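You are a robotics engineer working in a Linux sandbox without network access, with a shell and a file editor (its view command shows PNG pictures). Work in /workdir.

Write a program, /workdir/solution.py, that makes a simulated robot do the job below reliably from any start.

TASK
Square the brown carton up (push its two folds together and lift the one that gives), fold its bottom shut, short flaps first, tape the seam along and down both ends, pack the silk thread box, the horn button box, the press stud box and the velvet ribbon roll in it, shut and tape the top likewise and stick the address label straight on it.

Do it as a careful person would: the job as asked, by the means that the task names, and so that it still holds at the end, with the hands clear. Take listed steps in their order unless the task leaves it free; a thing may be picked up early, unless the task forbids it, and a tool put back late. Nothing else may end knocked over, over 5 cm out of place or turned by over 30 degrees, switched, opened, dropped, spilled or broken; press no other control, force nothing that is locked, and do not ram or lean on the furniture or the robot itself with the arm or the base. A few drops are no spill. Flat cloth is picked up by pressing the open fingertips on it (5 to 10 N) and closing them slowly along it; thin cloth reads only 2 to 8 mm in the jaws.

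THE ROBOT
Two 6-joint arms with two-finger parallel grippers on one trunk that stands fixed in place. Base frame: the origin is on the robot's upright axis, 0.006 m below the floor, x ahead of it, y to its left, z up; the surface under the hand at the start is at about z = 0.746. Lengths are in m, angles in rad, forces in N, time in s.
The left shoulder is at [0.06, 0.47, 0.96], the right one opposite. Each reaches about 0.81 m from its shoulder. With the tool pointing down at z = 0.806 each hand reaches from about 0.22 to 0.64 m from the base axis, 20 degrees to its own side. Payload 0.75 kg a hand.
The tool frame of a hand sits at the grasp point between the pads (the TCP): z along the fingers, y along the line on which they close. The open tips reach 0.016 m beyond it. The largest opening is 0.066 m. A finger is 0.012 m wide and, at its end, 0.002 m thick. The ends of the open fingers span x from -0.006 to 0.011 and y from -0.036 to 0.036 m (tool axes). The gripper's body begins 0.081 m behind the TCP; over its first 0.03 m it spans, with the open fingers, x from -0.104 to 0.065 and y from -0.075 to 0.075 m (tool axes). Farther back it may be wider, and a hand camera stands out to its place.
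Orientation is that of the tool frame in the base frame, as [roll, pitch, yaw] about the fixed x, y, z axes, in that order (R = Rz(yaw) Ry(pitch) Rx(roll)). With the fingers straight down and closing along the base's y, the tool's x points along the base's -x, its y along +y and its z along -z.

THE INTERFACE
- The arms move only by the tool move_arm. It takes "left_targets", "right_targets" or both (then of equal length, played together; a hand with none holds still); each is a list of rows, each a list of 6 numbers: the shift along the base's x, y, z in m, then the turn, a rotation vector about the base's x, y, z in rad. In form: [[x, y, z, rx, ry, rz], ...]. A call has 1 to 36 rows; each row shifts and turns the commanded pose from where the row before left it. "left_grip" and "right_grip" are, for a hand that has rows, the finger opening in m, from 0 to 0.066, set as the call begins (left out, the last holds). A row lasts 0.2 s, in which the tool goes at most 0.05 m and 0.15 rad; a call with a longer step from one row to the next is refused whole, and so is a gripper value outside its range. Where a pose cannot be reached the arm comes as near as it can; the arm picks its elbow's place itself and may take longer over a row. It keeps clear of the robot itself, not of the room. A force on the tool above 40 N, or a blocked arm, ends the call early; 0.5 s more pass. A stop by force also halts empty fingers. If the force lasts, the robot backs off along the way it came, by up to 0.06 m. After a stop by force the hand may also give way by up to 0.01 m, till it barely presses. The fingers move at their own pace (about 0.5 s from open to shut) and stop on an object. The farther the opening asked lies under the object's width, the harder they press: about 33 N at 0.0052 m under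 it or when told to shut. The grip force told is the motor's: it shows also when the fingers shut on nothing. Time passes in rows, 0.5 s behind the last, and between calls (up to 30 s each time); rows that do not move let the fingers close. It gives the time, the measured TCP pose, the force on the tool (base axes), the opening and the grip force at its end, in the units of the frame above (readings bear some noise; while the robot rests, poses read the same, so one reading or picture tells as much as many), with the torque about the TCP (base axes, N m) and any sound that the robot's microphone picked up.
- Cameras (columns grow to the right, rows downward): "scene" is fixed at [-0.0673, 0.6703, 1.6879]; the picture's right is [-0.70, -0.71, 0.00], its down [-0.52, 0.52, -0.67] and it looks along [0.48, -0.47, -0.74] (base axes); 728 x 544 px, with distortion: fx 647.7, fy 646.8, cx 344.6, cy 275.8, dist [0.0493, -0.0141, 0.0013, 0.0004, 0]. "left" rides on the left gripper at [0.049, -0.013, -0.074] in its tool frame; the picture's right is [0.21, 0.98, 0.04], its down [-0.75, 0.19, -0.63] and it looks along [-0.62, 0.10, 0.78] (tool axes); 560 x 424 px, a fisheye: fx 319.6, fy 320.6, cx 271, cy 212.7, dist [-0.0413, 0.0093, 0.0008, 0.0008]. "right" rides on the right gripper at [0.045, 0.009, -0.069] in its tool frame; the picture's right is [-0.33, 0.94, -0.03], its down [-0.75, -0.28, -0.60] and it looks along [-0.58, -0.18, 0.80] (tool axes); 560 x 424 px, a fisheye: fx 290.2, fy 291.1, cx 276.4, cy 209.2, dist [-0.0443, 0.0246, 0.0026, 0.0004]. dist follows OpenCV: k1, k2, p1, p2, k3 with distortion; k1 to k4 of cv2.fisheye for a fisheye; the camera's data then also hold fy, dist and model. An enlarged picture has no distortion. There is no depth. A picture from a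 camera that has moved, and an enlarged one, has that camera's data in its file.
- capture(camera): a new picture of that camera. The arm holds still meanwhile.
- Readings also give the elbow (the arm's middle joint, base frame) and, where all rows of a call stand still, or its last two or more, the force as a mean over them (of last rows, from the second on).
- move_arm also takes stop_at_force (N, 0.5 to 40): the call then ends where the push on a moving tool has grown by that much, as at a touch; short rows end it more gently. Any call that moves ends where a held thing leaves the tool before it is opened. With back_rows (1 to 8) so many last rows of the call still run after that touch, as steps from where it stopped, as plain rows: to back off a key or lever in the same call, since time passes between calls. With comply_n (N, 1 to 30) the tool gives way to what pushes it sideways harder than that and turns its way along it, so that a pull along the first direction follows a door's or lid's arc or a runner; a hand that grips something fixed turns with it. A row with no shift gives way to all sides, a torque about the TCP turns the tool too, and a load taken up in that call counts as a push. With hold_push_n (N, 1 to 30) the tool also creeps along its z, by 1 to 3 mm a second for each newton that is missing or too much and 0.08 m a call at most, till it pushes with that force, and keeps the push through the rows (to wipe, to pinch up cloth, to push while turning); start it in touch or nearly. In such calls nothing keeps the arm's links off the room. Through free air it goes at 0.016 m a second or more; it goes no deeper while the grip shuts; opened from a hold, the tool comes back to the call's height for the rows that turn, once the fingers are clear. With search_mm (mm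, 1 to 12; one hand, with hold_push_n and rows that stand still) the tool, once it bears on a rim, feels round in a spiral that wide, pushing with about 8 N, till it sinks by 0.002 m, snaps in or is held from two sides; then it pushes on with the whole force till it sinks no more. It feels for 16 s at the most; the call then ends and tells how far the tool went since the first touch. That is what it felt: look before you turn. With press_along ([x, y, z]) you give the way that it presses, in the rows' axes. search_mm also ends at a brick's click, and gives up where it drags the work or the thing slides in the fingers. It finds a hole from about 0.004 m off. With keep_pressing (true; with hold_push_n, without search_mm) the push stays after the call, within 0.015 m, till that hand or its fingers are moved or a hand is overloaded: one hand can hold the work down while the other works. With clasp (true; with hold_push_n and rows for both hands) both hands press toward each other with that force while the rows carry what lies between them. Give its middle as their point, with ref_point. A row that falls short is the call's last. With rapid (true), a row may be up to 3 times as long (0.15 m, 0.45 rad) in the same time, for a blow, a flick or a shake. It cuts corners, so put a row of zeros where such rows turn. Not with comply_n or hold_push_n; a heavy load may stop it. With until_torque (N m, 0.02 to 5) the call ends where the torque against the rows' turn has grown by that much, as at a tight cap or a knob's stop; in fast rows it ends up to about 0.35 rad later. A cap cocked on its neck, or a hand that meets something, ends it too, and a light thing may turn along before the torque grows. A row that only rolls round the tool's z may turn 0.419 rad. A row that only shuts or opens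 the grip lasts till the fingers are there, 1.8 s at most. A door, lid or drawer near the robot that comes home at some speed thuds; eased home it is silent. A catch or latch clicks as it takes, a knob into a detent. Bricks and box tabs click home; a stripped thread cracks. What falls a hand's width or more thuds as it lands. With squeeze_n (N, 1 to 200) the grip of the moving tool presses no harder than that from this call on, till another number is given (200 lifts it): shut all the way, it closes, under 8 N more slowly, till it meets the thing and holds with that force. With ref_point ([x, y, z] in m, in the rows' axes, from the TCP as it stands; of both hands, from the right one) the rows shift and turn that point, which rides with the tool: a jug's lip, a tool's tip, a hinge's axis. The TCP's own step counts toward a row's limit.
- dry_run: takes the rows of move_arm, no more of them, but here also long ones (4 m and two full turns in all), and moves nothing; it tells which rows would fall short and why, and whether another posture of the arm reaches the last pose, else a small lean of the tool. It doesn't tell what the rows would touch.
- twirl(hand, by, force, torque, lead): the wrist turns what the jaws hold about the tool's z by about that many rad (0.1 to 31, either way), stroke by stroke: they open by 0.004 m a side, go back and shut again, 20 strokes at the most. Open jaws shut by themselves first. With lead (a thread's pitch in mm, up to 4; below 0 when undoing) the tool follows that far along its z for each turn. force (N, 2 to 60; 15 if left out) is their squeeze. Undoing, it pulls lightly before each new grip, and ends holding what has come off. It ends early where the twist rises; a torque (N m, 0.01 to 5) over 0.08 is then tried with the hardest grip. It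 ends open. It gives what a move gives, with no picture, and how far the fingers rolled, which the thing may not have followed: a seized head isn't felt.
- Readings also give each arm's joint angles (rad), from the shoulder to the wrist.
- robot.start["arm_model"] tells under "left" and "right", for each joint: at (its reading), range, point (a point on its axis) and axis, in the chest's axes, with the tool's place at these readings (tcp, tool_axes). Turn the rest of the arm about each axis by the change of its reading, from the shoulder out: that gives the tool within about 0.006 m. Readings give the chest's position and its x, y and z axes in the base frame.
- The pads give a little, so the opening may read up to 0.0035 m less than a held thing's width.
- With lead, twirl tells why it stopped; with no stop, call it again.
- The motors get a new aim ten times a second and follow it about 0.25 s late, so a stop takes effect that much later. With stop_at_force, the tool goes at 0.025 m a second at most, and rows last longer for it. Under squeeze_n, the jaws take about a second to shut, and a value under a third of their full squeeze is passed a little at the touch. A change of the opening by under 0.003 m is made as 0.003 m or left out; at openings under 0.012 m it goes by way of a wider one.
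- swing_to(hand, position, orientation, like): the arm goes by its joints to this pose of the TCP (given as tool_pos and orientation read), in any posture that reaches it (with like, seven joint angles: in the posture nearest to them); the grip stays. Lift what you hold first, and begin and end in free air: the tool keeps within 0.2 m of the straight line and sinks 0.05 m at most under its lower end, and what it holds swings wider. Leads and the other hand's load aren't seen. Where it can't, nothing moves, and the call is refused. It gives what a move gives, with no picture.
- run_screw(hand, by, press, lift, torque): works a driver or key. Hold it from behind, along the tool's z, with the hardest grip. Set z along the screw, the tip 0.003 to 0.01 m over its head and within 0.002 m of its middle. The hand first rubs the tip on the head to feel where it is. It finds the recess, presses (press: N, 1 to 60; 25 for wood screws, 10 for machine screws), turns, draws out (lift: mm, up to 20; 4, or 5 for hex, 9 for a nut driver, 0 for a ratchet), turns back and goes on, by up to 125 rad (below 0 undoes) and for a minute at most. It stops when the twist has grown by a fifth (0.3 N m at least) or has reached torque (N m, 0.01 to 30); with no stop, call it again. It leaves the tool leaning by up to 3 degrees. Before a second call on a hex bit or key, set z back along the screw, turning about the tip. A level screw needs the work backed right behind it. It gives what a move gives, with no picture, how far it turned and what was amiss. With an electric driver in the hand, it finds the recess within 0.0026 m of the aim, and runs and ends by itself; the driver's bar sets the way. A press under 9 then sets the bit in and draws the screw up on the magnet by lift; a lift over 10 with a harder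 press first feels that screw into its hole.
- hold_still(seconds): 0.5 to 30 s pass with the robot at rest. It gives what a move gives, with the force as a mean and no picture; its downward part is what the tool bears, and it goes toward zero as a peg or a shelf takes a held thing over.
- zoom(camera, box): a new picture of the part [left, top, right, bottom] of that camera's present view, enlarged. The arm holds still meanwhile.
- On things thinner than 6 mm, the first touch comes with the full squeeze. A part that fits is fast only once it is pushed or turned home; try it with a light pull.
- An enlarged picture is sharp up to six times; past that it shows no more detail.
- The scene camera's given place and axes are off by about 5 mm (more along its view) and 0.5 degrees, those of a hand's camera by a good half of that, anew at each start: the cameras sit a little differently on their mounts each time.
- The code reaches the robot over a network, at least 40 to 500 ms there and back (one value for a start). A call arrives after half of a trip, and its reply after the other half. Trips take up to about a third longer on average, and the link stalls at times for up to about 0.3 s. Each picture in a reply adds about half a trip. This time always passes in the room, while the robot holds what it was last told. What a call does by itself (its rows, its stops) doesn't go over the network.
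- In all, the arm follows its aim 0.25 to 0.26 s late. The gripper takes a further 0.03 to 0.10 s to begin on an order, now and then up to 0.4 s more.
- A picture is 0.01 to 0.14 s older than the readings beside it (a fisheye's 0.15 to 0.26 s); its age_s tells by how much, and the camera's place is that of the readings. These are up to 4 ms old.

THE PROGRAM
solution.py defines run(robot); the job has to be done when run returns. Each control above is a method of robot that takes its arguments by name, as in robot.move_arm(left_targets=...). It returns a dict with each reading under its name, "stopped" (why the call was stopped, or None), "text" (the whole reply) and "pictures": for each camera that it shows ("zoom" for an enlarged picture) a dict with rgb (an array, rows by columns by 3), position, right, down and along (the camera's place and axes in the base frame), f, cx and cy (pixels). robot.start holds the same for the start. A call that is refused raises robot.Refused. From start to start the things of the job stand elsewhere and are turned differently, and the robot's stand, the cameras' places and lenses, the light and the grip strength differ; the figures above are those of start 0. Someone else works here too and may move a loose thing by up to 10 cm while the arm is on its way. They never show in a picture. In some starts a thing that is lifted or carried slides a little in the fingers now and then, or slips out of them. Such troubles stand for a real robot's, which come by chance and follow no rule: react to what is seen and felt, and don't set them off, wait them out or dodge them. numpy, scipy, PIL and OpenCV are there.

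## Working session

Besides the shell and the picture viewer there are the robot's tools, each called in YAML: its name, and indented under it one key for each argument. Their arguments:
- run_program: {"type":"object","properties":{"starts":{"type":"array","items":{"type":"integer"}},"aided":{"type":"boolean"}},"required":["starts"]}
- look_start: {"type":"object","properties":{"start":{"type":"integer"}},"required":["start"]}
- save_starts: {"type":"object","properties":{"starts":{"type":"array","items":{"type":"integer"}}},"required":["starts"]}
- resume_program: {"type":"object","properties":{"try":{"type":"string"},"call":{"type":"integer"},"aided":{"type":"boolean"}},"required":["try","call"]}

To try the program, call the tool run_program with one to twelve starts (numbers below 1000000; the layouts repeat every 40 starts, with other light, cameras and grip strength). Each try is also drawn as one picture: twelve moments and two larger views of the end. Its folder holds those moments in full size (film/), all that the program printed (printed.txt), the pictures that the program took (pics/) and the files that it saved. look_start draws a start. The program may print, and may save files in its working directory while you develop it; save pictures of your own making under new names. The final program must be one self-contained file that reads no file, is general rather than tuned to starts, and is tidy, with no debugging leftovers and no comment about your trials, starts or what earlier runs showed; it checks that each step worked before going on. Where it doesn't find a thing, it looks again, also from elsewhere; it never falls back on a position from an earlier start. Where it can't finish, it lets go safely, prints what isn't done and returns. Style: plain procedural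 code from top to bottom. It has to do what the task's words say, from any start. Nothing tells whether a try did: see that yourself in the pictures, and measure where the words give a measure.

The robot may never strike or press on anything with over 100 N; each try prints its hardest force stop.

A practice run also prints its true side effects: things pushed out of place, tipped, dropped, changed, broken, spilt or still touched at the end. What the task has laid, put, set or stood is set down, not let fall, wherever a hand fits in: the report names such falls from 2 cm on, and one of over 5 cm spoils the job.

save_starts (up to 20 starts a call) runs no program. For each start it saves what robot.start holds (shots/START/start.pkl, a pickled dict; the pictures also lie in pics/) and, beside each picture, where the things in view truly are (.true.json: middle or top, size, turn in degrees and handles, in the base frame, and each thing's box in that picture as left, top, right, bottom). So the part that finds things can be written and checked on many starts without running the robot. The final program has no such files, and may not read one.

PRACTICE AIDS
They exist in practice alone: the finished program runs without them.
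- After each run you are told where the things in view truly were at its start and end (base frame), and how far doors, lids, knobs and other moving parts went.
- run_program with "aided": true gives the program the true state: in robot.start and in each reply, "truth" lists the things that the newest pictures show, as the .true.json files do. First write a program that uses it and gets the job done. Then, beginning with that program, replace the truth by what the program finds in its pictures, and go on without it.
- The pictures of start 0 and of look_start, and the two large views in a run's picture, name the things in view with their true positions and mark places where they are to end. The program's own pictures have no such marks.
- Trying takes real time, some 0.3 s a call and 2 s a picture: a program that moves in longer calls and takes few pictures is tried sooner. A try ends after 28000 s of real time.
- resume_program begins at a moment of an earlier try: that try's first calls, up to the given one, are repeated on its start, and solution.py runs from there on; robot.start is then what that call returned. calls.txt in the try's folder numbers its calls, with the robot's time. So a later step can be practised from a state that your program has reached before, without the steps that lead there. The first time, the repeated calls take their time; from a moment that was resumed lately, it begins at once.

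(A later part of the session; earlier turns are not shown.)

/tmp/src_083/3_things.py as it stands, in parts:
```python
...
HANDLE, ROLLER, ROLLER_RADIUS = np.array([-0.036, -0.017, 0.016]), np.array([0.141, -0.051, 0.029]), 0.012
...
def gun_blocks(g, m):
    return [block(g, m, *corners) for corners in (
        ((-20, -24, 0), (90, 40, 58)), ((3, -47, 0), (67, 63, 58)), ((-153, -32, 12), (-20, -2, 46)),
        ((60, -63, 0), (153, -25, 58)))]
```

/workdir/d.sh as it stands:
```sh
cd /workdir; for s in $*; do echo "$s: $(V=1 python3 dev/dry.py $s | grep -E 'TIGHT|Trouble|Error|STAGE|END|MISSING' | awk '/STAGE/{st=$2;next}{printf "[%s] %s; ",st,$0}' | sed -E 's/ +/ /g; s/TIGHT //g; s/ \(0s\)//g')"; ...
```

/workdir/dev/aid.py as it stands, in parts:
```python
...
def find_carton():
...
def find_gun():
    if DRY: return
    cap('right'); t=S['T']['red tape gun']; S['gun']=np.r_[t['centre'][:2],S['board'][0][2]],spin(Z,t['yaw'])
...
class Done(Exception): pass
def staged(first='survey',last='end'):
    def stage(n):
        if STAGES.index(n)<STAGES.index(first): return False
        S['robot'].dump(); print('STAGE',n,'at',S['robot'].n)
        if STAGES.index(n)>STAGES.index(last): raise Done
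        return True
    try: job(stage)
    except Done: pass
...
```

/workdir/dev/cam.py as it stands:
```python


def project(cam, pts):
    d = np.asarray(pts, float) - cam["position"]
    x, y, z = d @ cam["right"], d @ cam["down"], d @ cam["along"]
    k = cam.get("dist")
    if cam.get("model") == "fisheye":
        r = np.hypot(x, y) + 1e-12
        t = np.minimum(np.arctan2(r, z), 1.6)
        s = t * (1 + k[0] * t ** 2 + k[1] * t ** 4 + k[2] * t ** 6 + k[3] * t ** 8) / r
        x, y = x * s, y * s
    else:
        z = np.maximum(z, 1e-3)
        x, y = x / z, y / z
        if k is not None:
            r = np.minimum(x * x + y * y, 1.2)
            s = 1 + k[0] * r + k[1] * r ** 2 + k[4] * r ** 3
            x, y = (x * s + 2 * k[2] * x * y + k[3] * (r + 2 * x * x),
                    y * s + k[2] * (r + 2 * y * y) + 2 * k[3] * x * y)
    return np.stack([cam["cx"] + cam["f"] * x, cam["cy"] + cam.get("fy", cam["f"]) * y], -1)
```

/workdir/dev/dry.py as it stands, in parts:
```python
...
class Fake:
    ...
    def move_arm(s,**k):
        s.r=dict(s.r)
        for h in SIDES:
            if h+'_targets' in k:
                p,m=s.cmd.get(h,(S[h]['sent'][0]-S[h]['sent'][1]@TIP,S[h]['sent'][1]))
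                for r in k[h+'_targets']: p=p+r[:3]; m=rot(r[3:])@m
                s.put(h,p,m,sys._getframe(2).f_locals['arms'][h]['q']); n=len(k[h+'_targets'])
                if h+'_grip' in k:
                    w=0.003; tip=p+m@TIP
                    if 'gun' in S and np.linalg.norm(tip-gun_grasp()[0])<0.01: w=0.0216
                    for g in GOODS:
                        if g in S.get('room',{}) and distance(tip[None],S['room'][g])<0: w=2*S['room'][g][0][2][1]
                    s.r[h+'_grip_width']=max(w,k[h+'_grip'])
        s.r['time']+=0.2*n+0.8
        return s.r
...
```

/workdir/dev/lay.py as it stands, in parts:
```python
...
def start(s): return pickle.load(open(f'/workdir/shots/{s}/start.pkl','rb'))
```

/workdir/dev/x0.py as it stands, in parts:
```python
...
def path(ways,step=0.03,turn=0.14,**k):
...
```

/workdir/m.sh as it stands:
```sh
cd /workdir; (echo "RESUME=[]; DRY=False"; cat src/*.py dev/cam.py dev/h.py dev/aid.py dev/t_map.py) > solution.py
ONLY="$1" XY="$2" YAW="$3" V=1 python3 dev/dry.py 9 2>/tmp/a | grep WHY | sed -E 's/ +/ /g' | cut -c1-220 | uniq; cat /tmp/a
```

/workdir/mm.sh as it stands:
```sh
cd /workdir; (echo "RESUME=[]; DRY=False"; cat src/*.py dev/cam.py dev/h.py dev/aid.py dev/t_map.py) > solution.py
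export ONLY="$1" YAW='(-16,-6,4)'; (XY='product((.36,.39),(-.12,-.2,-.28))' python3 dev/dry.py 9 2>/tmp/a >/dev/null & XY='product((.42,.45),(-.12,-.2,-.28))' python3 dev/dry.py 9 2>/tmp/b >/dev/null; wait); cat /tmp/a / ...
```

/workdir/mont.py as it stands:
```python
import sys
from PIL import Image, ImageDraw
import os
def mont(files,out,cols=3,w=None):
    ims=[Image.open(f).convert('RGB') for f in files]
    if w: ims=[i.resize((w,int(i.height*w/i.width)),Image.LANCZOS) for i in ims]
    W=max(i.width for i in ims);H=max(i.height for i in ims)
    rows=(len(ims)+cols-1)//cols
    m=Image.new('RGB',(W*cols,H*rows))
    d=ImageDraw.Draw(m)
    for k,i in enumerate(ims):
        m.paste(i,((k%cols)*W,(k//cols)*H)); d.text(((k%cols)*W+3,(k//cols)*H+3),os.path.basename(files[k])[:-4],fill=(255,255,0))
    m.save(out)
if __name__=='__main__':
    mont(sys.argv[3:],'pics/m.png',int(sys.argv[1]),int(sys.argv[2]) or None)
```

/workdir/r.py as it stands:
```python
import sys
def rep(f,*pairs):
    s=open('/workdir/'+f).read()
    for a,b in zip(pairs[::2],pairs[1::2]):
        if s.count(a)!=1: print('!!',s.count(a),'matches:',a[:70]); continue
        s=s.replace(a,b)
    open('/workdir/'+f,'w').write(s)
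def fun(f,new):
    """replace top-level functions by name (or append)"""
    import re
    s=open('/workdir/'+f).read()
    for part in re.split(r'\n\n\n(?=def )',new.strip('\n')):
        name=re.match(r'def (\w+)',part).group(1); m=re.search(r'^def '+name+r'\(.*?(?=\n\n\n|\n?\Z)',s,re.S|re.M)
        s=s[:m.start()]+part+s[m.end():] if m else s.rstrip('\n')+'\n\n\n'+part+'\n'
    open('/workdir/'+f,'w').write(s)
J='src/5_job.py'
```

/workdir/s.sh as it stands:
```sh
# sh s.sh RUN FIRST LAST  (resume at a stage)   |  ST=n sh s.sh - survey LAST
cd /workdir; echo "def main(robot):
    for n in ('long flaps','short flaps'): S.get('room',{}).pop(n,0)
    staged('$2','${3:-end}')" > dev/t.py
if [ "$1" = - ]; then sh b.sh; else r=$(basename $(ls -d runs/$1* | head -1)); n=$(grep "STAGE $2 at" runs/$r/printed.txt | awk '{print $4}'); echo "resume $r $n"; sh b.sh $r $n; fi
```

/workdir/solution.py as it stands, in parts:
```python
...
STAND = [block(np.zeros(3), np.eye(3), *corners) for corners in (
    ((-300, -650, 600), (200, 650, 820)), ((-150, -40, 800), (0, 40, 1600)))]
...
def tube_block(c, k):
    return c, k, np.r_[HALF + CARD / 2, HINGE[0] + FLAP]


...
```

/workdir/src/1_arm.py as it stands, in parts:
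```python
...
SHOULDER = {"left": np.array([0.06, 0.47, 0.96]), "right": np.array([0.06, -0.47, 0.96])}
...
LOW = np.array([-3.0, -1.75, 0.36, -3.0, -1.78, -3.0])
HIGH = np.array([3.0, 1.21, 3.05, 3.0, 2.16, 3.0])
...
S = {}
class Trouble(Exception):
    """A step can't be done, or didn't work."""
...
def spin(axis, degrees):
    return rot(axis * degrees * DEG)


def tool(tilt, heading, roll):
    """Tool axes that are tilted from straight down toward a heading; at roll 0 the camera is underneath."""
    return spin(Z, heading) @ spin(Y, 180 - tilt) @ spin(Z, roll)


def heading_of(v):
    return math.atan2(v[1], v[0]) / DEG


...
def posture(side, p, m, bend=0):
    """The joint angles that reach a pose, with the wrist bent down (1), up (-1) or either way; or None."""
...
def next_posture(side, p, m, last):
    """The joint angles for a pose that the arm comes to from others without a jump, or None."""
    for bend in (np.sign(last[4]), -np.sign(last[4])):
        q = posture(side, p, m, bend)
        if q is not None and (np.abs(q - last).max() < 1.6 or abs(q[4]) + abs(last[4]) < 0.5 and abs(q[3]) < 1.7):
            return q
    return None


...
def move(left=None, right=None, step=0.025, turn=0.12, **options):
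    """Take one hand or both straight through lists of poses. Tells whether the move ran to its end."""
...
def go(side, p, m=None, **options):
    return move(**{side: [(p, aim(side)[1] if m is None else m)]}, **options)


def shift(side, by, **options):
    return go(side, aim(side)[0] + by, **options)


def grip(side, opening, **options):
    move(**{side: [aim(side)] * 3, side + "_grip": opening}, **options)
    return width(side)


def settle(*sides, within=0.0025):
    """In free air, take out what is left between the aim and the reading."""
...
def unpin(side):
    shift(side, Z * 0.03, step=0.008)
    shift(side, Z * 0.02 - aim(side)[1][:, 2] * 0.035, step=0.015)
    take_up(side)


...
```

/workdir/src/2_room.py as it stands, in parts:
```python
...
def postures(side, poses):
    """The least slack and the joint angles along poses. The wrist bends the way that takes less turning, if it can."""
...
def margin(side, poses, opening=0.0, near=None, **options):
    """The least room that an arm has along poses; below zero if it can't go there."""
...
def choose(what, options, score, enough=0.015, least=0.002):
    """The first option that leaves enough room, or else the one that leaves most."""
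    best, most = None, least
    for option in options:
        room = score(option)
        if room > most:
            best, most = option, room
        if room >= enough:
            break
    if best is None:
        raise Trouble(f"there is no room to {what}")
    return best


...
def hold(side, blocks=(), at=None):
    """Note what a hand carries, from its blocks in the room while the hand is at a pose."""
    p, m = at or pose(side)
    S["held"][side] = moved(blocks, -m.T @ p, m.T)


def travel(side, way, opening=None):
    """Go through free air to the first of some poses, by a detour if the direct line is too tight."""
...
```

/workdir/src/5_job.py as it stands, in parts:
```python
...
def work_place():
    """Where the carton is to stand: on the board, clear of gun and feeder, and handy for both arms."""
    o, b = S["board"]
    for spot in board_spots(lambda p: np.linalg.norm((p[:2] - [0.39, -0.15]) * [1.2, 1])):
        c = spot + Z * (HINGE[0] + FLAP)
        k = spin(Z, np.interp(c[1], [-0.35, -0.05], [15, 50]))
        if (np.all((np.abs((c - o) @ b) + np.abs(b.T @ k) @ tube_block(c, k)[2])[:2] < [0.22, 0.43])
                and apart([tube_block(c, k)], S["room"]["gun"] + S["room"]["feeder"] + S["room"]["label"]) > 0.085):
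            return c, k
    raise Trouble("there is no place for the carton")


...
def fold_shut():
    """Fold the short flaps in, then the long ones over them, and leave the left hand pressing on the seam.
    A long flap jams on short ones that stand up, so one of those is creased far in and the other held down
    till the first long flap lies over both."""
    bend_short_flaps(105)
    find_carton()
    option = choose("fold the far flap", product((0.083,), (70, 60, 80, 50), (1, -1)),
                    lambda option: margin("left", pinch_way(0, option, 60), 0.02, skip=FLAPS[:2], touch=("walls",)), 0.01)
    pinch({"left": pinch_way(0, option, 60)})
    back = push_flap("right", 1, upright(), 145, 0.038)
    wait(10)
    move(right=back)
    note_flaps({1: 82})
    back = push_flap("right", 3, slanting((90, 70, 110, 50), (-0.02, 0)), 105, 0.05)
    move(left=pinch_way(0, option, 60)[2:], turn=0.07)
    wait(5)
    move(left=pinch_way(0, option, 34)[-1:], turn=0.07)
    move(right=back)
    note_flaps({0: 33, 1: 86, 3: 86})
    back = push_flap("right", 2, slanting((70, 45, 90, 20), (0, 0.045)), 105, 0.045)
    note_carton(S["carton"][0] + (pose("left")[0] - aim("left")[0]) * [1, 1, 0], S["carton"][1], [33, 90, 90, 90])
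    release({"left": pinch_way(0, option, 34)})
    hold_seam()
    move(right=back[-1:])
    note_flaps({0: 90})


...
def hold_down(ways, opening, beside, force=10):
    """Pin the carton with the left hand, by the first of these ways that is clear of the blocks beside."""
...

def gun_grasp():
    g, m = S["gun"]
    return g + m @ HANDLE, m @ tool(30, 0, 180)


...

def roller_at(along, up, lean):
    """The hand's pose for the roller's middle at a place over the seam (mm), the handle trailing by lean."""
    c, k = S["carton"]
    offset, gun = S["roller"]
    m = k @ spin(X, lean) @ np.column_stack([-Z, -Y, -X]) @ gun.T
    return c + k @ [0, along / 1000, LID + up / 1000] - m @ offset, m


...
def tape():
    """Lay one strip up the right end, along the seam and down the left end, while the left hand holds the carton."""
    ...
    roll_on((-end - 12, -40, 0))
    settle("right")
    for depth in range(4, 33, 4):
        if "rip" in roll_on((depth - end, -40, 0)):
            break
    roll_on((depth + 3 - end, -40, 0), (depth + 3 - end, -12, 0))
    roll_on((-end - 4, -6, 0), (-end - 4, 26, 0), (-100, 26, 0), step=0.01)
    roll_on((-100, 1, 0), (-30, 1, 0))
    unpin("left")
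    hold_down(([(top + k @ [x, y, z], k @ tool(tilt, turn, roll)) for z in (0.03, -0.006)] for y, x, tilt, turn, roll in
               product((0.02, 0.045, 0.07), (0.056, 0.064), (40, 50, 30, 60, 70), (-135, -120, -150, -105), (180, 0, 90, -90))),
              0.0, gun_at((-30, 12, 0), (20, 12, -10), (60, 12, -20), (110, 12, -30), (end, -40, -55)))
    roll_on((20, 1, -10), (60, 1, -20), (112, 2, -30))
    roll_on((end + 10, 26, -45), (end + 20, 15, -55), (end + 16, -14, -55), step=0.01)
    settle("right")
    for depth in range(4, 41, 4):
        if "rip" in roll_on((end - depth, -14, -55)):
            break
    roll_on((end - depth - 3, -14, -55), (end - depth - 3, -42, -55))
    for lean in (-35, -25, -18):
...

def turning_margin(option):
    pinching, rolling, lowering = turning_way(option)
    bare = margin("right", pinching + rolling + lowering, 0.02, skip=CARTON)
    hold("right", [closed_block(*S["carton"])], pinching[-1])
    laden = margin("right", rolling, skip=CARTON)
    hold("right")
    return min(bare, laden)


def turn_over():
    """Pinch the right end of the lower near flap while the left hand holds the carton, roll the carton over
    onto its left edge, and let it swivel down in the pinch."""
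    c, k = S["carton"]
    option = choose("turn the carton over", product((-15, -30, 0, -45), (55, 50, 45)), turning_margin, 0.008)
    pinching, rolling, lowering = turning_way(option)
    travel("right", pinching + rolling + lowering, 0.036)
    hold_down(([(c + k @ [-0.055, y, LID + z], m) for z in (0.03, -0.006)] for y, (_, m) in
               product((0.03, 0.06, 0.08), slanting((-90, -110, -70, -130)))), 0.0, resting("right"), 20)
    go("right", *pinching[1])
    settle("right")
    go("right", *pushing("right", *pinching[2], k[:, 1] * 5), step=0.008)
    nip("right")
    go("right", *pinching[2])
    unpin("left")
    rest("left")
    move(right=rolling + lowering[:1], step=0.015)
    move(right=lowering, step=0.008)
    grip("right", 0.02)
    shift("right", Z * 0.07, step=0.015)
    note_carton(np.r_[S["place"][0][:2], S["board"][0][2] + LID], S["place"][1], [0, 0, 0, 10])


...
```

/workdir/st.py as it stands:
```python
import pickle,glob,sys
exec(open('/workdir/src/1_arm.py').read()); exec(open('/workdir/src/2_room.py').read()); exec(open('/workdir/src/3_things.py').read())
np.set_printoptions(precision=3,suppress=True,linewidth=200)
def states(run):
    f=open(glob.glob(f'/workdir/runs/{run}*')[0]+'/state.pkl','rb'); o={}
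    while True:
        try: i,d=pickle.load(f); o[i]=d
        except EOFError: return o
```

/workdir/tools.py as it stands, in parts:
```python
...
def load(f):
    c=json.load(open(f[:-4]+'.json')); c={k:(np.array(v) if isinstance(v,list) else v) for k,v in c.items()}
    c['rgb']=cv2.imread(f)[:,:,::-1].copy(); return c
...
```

```bash
cd /workdir && cat > /tmp/x.py <<'E'
import sys,json; sys.path.insert(0,'/workdir')
from st import *
import st
exec(open('/workdir/src/5_job.py').read(),st.__dict__)
from st import *
st.LOW=LOW-[0,0,0,1,0,1]; st.HIGH=HIGH+[0,0,0,1,0,1]
for n in range(20):
    T={t['name']:t for f in glob.glob(f'/workdir/shots/{n}/pics/*.true.json') for t in (lambda t:t if isinstance(t,list) else t['things'])(json.load(open(f)))}
    b=T['black project board']; o,B=np.array(b['centre'])+Z*0.006,spin(Z,b['yaw']+90)
    S['gun']=o+B@[0.007,-0.321,0],B@spin(Z,10); p,m=gun_grasp(); g=T.get('red tape gun')
    qs=[posture('right',p+Z*z,m,1) for z in (0.09,0.045,0)]
    print(n,o[:2],round(b['yaw']+90),g and ((B.T@(g['centre']-o)*1000).round()[:2],round(g['yaw']-b['yaw']-90)),' | '.join('far' if q is None else f'v{q[4]*np.cos(q[3]):.2f} h{q[4]*np.sin(q[3]):.2f} q5 {q[5]:.2f}' for q in qs))
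E
python3 /tmp/x.py
```

```text
0 [ 0.469 -0.283] 0 (array([   7., -321.]), 10) v0.43 h0.36 q5 1.85 | v0.28 h0.35 q5 1.63 | v0.15 h0.35 q5 1.32
1 [ 0.419 -0.157] -11 None v0.19 h0.05 q5 2.82 | v-0.09 h0.05 q5 0.41 | v-0.37 h0.05 q5 0.04
2 [ 0.42  -0.164] 0 None v0.28 h0.21 q5 2.16 | v0.08 h0.21 q5 1.58 | v-0.12 h0.21 q5 0.68
3 [ 0.522 -0.234] 2 None v0.44 h0.29 q5 2.11 | v0.30 h0.28 q5 1.93 | v0.18 h0.28 q5 1.66
4 [ 0.483 -0.283] -5 None v0.38 h0.32 q5 1.92 | v0.22 h0.31 q5 1.65 | v0.07 h0.31 q5 1.24
5 [ 0.483 -0.093] 12 None v0.37 h0.20 q5 2.33 | v0.24 h0.20 q5 2.12 | v0.11 h0.20 q5 1.76
6 [ 0.469 -0.148] -12 None v0.26 h-0.00 q5 -3.12 | v0.03 h-0.00 q5 -3.00 | v-0.20 h-0.00 q5 -0.01
7 [ 0.45  -0.178] -6 None v0.24 h0.16 q5 2.31 | v0.04 h0.16 q5 1.53 | v-0.16 h0.16 q5 0.47
8 [ 0.485 -0.198] 7 None v0.43 h0.29 q5 2.07 | v0.29 h0.29 q5 1.87 | v0.16 h0.29 q5 1.57
9 [ 0.441 -0.153] -3 None v0.20 h0.14 q5 2.27 | v-0.00 h0.14 q5 1.29 | v-0.20 h0.14 q5 0.36
10 [ 0.464 -0.194] -1 None v0.26 h0.23 q5 2.03 | v0.09 h0.23 q5 1.54 | v-0.07 h0.23 q5 0.85
11 [ 0.482 -0.305] -3 None v0.41 h0.35 q5 1.84 | v0.27 h0.35 q5 1.61 | v0.13 h0.34 q5 1.30
12 [ 0.403 -0.207] -10 None v0.32 h0.22 q5 2.17 | v0.06 h0.22 q5 1.43 | v-0.22 h0.22 q5 0.37
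13 [ 0.39  -0.405] -15 None v0.49 h0.48 q5 1.48 | v0.33 h0.47 q5 1.25 | v0.17 h0.46 q5 0.96
14 [ 0.479 -0.331] -5 (array([   7., -321.]), 10) v0.41 h0.37 q5 1.78 | v0.27 h0.36 q5 1.55 | v0.14 h0.36 q5 1.25
15 [ 0.482 -0.172] -13 None v0.20 h0.03 q5 2.91 | v-0.02 h0.03 q5 1.03 | v-0.23 h0.03 q5 0.08
16 [ 0.479 -0.136] 2 None v0.26 h0.16 q5 2.32 | v0.10 h0.16 q5 1.85 | v-0.05 h0.16 q5 0.97
17 [ 0.504 -0.105] 14 None v0.47 h0.24 q5 2.32 | v0.35 h0.23 q5 2.18 | v0.23 h0.23 q5 1.97
18 [ 0.456 -0.226] 1 None v0.34 h0.30 q5 1.92 | v0.18 h0.29 q5 1.60 | v0.03 h0.29 q5 1.12
19 [ 0.458 -0.123] 13 None v0.36 h0.25 q5 2.14 | v0.23 h0.25 q5 1.89 | v0.10 h0.25 q5 1.52
```

```bash
cd /workdir && python3 - <<'E'
from r import *
A='src/1_arm.py'; R='src/2_room.py'
rep(A,'abs(q[4]) + abs(last[4]) < 0.5 and abs(q[3]) < 1.7):','abs(q[4]) + abs(last[4]) < 0.3 and np.abs(q - last).max() < 3):')
s=open(J).read()
a=s.index('def gun_grasp'); b=s.index('def roller_at')
s=s[:a]+'''def gun_way(turn, aside=0.0):
    """The poses in which the right hand comes down on the gun's handle. They keep the wrist from going straight."""
    g, k = S["gun"]
    return [(g + k @ (HANDLE - Y * aside) + Z * up, k @ spin(Z, turn) @ spin(X, turn / 2 + bank) @ tool(30, 0, 180))
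            for up, bank in ((0.11, 8), (0.08, 8), (0.05, 6), (0.025, 3), (0, 0))]


def gun_turn(aside=0.0):
    return choose("reach the tape gun", (0, 3, 6, 9, 12), lambda turn: postures("right", gun_way(turn, aside))[0], 0.008, -0.005)


def take_gun():
    travel("right", gun_way(gun_turn()), 0.05)
    find_gun()
    way = gun_way(gun_turn())
    move(right=way[1:3])
    settle("right")
    move(right=way[3:], step=0.008)
    if not 0.017 < grip("right", 0.0, squeeze_n=200) < 0.027:
        raise Trouble("the tape gun's handle was missed")
    axes = tool(33, 0, 180).T
    S["held"]["right"], S["room"]["gun"] = gun_blocks(-axes @ HANDLE, axes), []
    S["roller"] = axes @ (ROLLER - HANDLE), axes
    move(right=way[3::-1], step=0.01)


def put_gun_back(aside):
    way = gun_way(gun_turn(aside), aside)
    travel("right", way)
    move(right=way[1:4])
    settle("right")
    move(right=way[4:], step=0.006)
    grip("right", 0.05)
    hold("right")
    g, k = S["gun"]
    S["gun"] = g - k[:, 1] * aside, k
    S["room"]["gun"] = gun_blocks(*S["gun"])
    move(right=way[3::-1])


'''+s[b:]
open(J,'w').write(s)
rep(J,'''    unpin("left")
    put_gun_back()
''','''    unpin("left")
''','''        find_carton()
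        tape()
    if stage("turn")''','''        find_carton()
        tape()
        put_gun_back(0.04)
    if stage("turn")''','''        find_carton()
        tape()
    if stage("label")''','''        find_carton()
        tape()
        put_gun_back(-0.04)
    if stage("label")''',
'''    shift("right", Z * 0.07, step=0.015)
''','''    go("right", *lifted_off(*lowering[-1]), step=0.015)
''','margin("right", pinching + rolling + lowering, 0.02','margin("right", [*pinching, *rolling, *lowering, lifted_off(*lowering[-1])], 0.02',
'def turning_margin','''def lifted_off(p, m):
    return p + Z * 0.06, tool(30, heading_of(m[:, 2]), 180)


def turning_margin''',
'''        k = spin(Z, np.interp(c[1], [-0.35, -0.05], [15, 50]))''','''        k = spin(Z, heading_of(c - SHOULDER["right"]) - 7)''',
'(p[:2] - [0.39, -0.15])','(p[:2] - [0.395, -0.18])')
rep('dev/dry.py','gun_grasp()[0]','gun_way(0)[-1][0]')
E
sh mm.sh 't1 t2 turn';  W=1 sh m.sh turn '[(.42,-.12)]' '(-6,)'
```

```text
0.36 -0.12 33 
0.36 -0.12 43 
0.36 -0.12 53  TURN(turn carton ov)
0.36 -0.2 26 
0.36 -0.2 36 
0.36 -0.2 46 
0.36 -0.28 16  T1(hold carton do) T2(hold carton do)
0.36 -0.28 26  T1(hold carton do) T2(hold carton do)
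0.36 -0.28 36 
0.39 -0.12 31 
0.39 -0.12 41 
0.39 -0.12 51  TURN(turn carton ov)
0.39 -0.2 23  t2:4
0.39 -0.2 33 
0.39 -0.2 43 
0.39 -0.28 14  T1(hold carton do) T2(hold carton do)
0.39 -0.28 24  T1(hold carton do) T2(hold carton do)
0.39 -0.28 34  T2(hold carton do)
0.42 -0.12 28  T1(way)
0.42 -0.12 38  TURN(turn carton ov)
0.42 -0.12 48  TURN(turn carton ov)
0.42 -0.2 21  T1(hold carton do) T2(hold carton do)
0.42 -0.2 31 
0.42 -0.2 41 
0.42 -0.28 12  T1(hold carton do) T2(hold carton do)
0.42 -0.28 22  T1(hold carton do) T2(hold carton do)
0.42 -0.28 32  T1(hold carton do) T2(hold carton do)
0.45 -0.12 26  T1(way) TURN(turn carton ov) T2(way)
0.45 -0.12 36  TURN(turn carton ov)
0.45 -0.12 46  TURN(turn carton ov)
0.45 -0.2 19  T1(hold carton do) T2(hold carton do)
0.45 -0.2 29  T1(hold carton do) T2(hold carton do)
0.45 -0.2 39  TURN(turn carton ov)
0.45 -0.28 10  T1(hold carton do) T2(hold carton do)
0.45 -0.28 20  T1(hold carton do) T2(hold carton do)
0.45 -0.28 30  T1(hold carton do) T2(hold carton do)
 WHY r z[-0.44 0.56 -0.71] (0.7,1.4,-2.4) . . . . . . . . . . . . . . . . . . . . . far610 far619
 WHY r z[-0.44 0.56 -0.71] (0.7,1.4,-2.4) . . . . . . . . . . . . . . . . . . . . q2=0.46:10 far610 far619
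0.42 -0.12 38  TURN(turn carton ov)
```

```bash
cd /workdir && python3 - <<'E'
from r import *
rep(J,'product((0.02, 0.045, 0.07), (0.056, 0.064), (40, 50, 30, 60, 70), (-135, -120, -150, -105), (180, 0, 90, -90))','product((0.045, 0.07, 0.09), (0.056, 0.064), (40, 50, 60, 70), (-135, -120, -150, -110), (180, 0, 90, -90, 135, -135, 45, -45))')
E
W=1 sh m.sh 't1 t2' '[(.39,-.28),(.45,-.2),(.42,-.28)]' '(-6,4)'
```

```text
 WHY l z[-0.1 -0.93 -0.34] robot:-0 robot:-0
 WHY l z[-0.1 -0.93 -0.34] robot:-1 robot:-1
 WHY l z[-0.1 -0.93 -0.34] robot:-0 robot:-0
 WHY l z[-0.1 -0.93 -0.34] robot:-1 robot:-1
 WHY l z[-0.1 -0.93 -0.34] robot:-3 robot:-3
 WHY l z[-0.17 -0.85 -0.5 ] (-1.1,0.9,-2.5) q1=1.13:8
 WHY l z[-0.24 -0.83 -0.5 ] robot:8 q1=1.15:6
 WHY l z[-0.13 -0.93 -0.34] far607 q1=1.27:-6
 WHY l z[-0.13 -0.93 -0.34] far610 far607
 WHY l z[-0.13 -0.93 -0.34] far606 far607
 WHY l z[-0.13 -0.93 -0.34] far606 far608
 WHY l z[-0.13 -0.93 -0.34] far607 far608
 WHY l z[ 0.03 -0.94 -0.34] robot:-0 robot:-0
 WHY l z[ 0.03 -0.94 -0.34] robot:-1 robot:-1
 WHY l z[ 0.03 -0.94 -0.34] robot:-0 robot:-0
 WHY l z[ 0.03 -0.94 -0.34] robot:-1 robot:-1
0.39 -0.28 24  T1(hold carton do) T2(hold carton do)
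0.39 -0.28 34 
0.45 -0.2 29  t2:6
0.45 -0.2 39 
0.42 -0.28 22  T1(hold carton do) T2(hold carton do)
0.42 -0.28 32  T1(hold carton do) T2(hold carton do)
```

```bash
cd /workdir && python3 - <<'E'
from r import *
rep(J,'''    hold_down(([(top + k @ [x, y, z], k @ tool(tilt, turn, roll)) for z in (0.03, -0.006)] for y, x, tilt, turn, roll in
               product((0.045, 0.07, 0.09), (0.056, 0.064), (40, 50, 60, 70), (-135, -120, -150, -110), (180, 0, 90, -90, 135, -135, 45, -45))),
''','''    hold_down(([(top + k @ [sign * 0.058, y, z], k @ tool(tilt, -90 - sign * turn, roll)) for z in (0.03, -0.006)]
               for y, sign, tilt, turn, roll in
               product((0.045, 0.07, 0.085), (1, -1), (40, 50, 60, 70), (45, 35, 60, 25), (180, 0, 90, -90, 135, -135))),
''')
E
sh mm.sh 't1 t2' | grep '[:(]'; ST=9 sh s.sh - survey end; (sh d.sh 0 1 2 3 4 5 6 7 8 9 > /tmp/a & sh d.sh 10 11 12 13 14 15 16 17 18 19 > /tmp/b; wait); cat /tmp/a /tmp/b | sed -E 's/\[[a-z0-9]+\] (pack|move|push)[^;]*; //g; s/there is no room to //; s/\[[a-z0-9]+\] END.*//'
```

```text
0.36 -0.28 16  T1(hold carton do) T2(hold carton do)
0.36 -0.28 26  T2(hold carton do)
0.39 -0.28 14  T1(hold carton do) T2(hold carton do)
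0.39 -0.28 24  T1(hold carton do) T2(hold carton do)
0.39 -0.28 34  t2:5
0.42 -0.12 28  T1(way)
0.42 -0.2 21  T1(hold carton do) T2(hold carton do)
0.42 -0.28 12  T1(hold carton do) T2(hold carton do)
0.42 -0.28 22  T1(hold carton do) T2(hold carton do)
0.42 -0.28 32  T1(hold carton do) T2(hold carton do)
0.45 -0.12 26  T1(way) T2(way)
0.45 -0.2 19  T1(hold carton do) T2(hold carton do)
0.45 -0.2 29  T2(hold carton do)
0.45 -0.28 10  T1(hold carton do) T2(hold carton do)
0.45 -0.28 20  T1(hold carton do) T2(hold carton do)
0.45 -0.28 30  T1(hold carton do) T2(hold carton do)
END 341 979
0: [room] Trouble: the carton's left fold is out of reach; 
1: [room] Trouble: set the velvet ribbon roll down; 
2: [turn] Trouble: turn the carton over; 
3: [square] reach the left fold: 6; [stand] stand the carton up: 6; 
4: [silk] Trouble: set the silk thread box down; 
5: 
6: [room] Trouble: set the velvet ribbon roll down; 
7: 
8: [square] reach the right fold: 7; 
9: [turn] turn the carton over: 5; [press] take the press stud box: 8; 
10: 
11: [room] Trouble: set the silk thread box down; 
12: 
13: [room] Trouble: the carton's left fold is out of reach; 
14: [room] Trouble: the carton's left fold is out of reach; 
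15: [silk] Trouble: set the silk thread box down; 
16: [silk] Trouble: set the silk thread box down; 
17: [press] take the press stud box: 6; 
18: 
19: [square] reach the left fold: 8; [horn] Trouble: take the horn button box; 
```

```bash
cd /workdir && cat > dev/t_lay.py <<'E'
def draw(name):
    im=np.full((300,400,3),255,np.uint8); P=lambda p:(int(150-p[1]*280),int(270-p[0]*280))
    for n,bl in [*S['room'].items(),('b',[(S['board'][0],S['board'][1],np.array([.18,.43,0]))]),('place',[tube_block(*S['place'])]),('s',STAND[:1])]:
        if n=='board': continue
        for c,k,h in bl:
            pts=cv2.convexHull(np.array([P(c+k@(h*v)) for v in product((-1,1),repeat=3)]))
            cv2.polylines(im,[pts],True,{'si':(160,0,160),'ho':(0,160,0),'pr':(255,0,0),'ve':(0,0,200),'pl':(0,160,255)}.get(n[:2],(90,90,90)),1)
    cv2.circle(im,P(SHOULDER['left']),int(.68*280),(200,200,0),1); cv2.circle(im,P(SHOULDER['right']),int(.62*280),(200,200,0),1)
    cv2.putText(im,str(name),(5,20),0,.6,(0,0,0)); cv2.imwrite(f'/tmp/lay{int(name):02d}.png',im[:240])
import sys
def main(robot):
    staged('survey','survey'); draw(sys.argv[1])
E
(echo "RESUME=[]; DRY=False"; cat src/*.py dev/cam.py dev/h.py dev/aid.py dev/t_lay.py) > solution.py; for i in $(seq 0 19); do python3 dev/dry.py $i >/dev/null; done; python3 mont.py 4 400 /tmp/lay*.png
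```

```text
(no output)
```

View /workdir/pics/m.png

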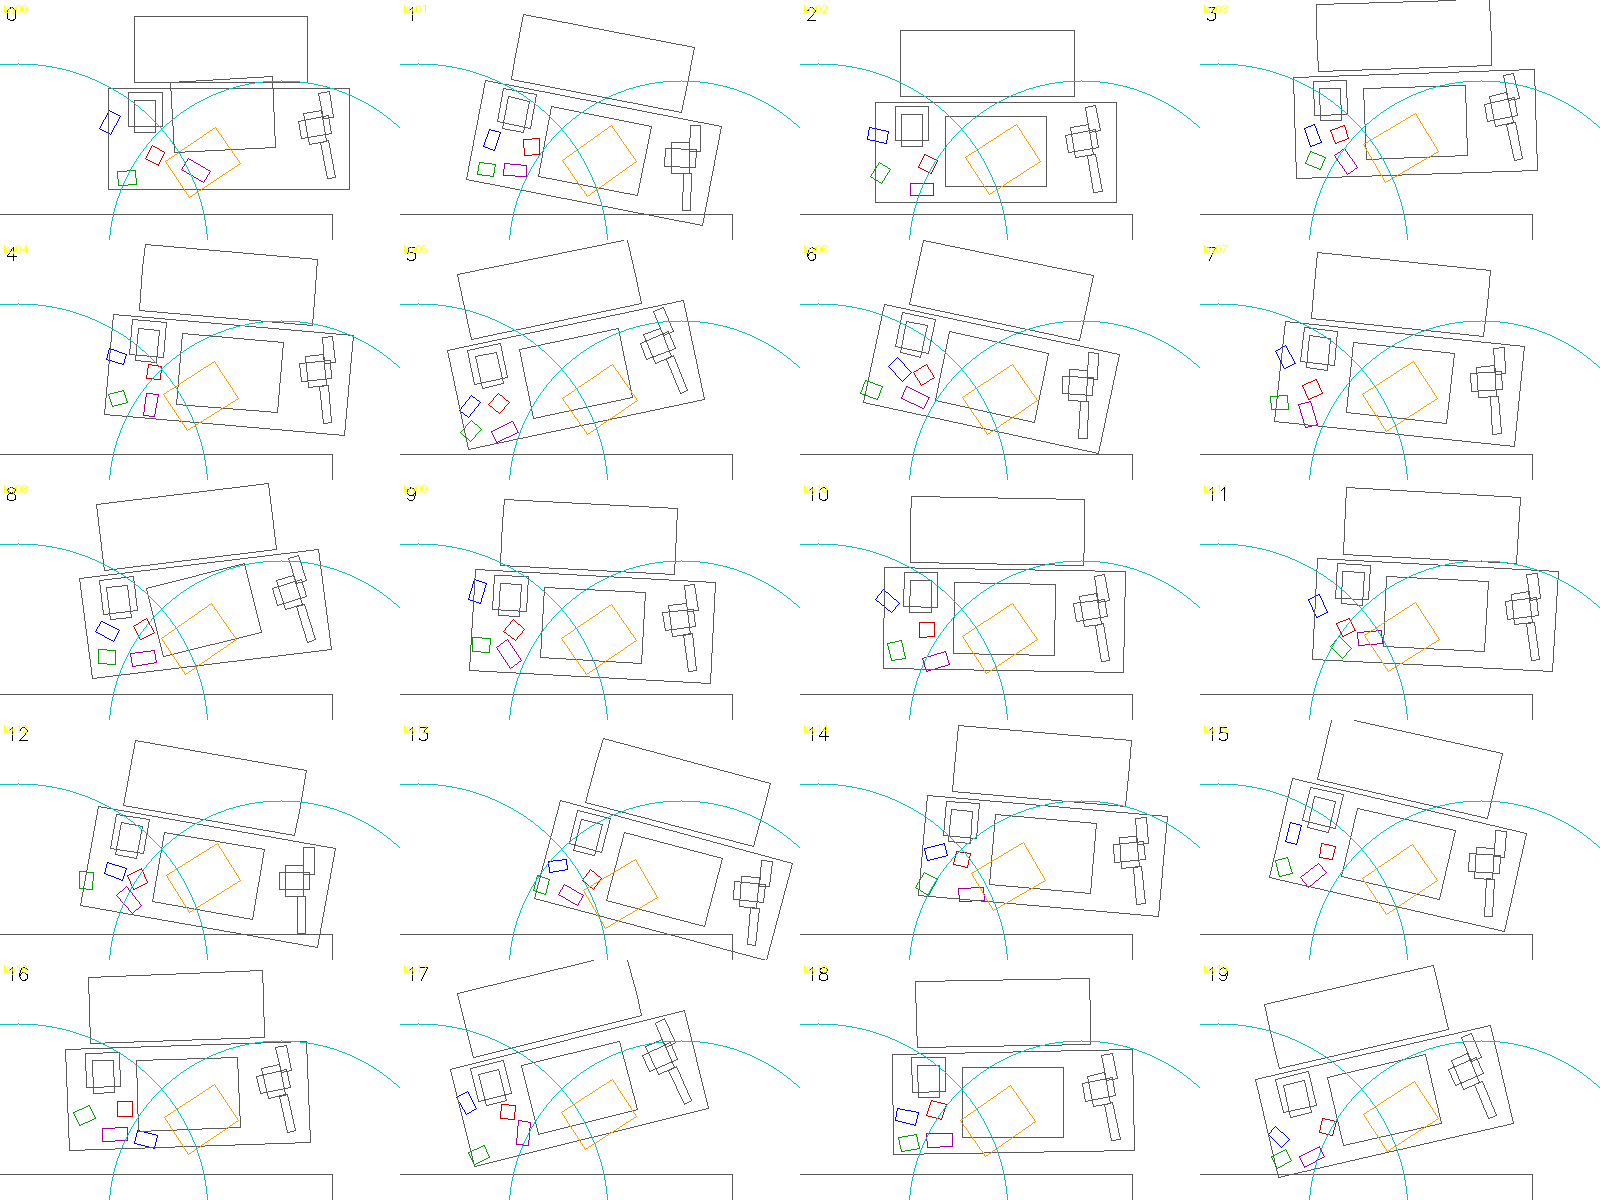

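```bash
cd /workdir && cat tools.py | head -40; cat > /tmp/x.py <<'E'
import sys,json; sys.path.insert(0,'/workdir')
from st import *
import st
exec(open('/workdir/dev/cam.py').read())
for n in range(20):
    T={t['name']:t for f in glob.glob(f'/workdir/shots/{n}/pics/*.true.json') for t in (lambda t:t if isinstance(t,list) else t['things'])(json.load(open(f)))}
    b=T['black project board']; o,B=np.array(b['centre'])-Z*0.006,spin(Z,b['yaw']+90)
    c=pickle.load(open(f'/workdir/shots/{n}/start.pkl','rb'))['pictures']['scene']
    v,u=np.mgrid[:200,:400]; P=o+np.stack([(110-v)*.004,(200-u)*.004,0*u],-1)@B.T; uv=project(c,P).astype(np.float32)
    im=cv2.remap(c['rgb'][...,::-1].copy(),uv[...,0],uv[...,1],1)
    cv2.rectangle(im,(int(200-530/4),int(110-280/4)),(int(200+530/4),int(110+280/4)),(0,255,255),1); cv2.imwrite(f'/tmp/lay{n:02d}.png',im)
E
python3 /tmp/x.py; python3 mont.py 4 400 /tmp/lay*.png
```

```text
import json,cv2,numpy as np,sys,glob,pickle,os
np.set_printoptions(precision=4,suppress=True,linewidth=220)
exec(open('/workdir/dev/kin.py').read()); exec(open('/workdir/dev/cam.py').read())
def load(f):
    c=json.load(open(f[:-4]+'.json')); c={k:(np.array(v) if isinstance(v,list) else v) for k,v in c.items()}
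    c['rgb']=cv2.imread(f)[:,:,::-1].copy(); return c
def ortho(c,o,ex,ey,xr,yr,res):
    xs=np.arange(xr[0],xr[1],res); ys=np.arange(yr[1],yr[0],-res)
    P=np.array(o)+xs[None,:,None]*np.array(ex)+ys[:,None,None]*np.array(ey)
    uv=project(c,P).astype(np.float32)
    return cv2.remap(c['rgb'],uv[...,0],uv[...,1],cv2.INTER_CUBIC)
def grid(im,xr,yr,res,st=0.02):
    im=im.copy()
    for x in np.arange(np.ceil(xr[0]/st)*st,xr[1],st):
        u=int(round((x-xr[0])/res)); cv2.putText(im,f'{x*1000:.0f}',(u-10,12),0,0.35,(255,255,0),1)
        for y in np.arange(np.ceil(yr[0]/st)*st,yr[1],st):
            v=int(round((yr[1]-y)/res)); cv2.drawMarker(im,(u,v),(0,255,255),cv2.MARKER_CROSS,5); cv2.putText(im,f'{y*1000:.0f}',(2,v+3),0,0.35,(255,255,0),1)
    return im
def save(im,f='/workdir/pics/m.png'): cv2.imwrite(f,np.ascontiguousarray(im[:,:,::-1]))
def gam(im,g=0.6): return (255*(im/255.)**g).astype(np.uint8)
def jac(side,q):
    J=np.zeros((6,6)); _,_,p,m=fk(side,q)
    for i in range(6):
        d=np.zeros(6); d[i]=1e-6; _,_,p2,m2=fk(side,q+d); J[:3,i]=(p2-p)/1e-6; J[3:,i]=rotvec(m2@m.T)/1e-6
    return J
```

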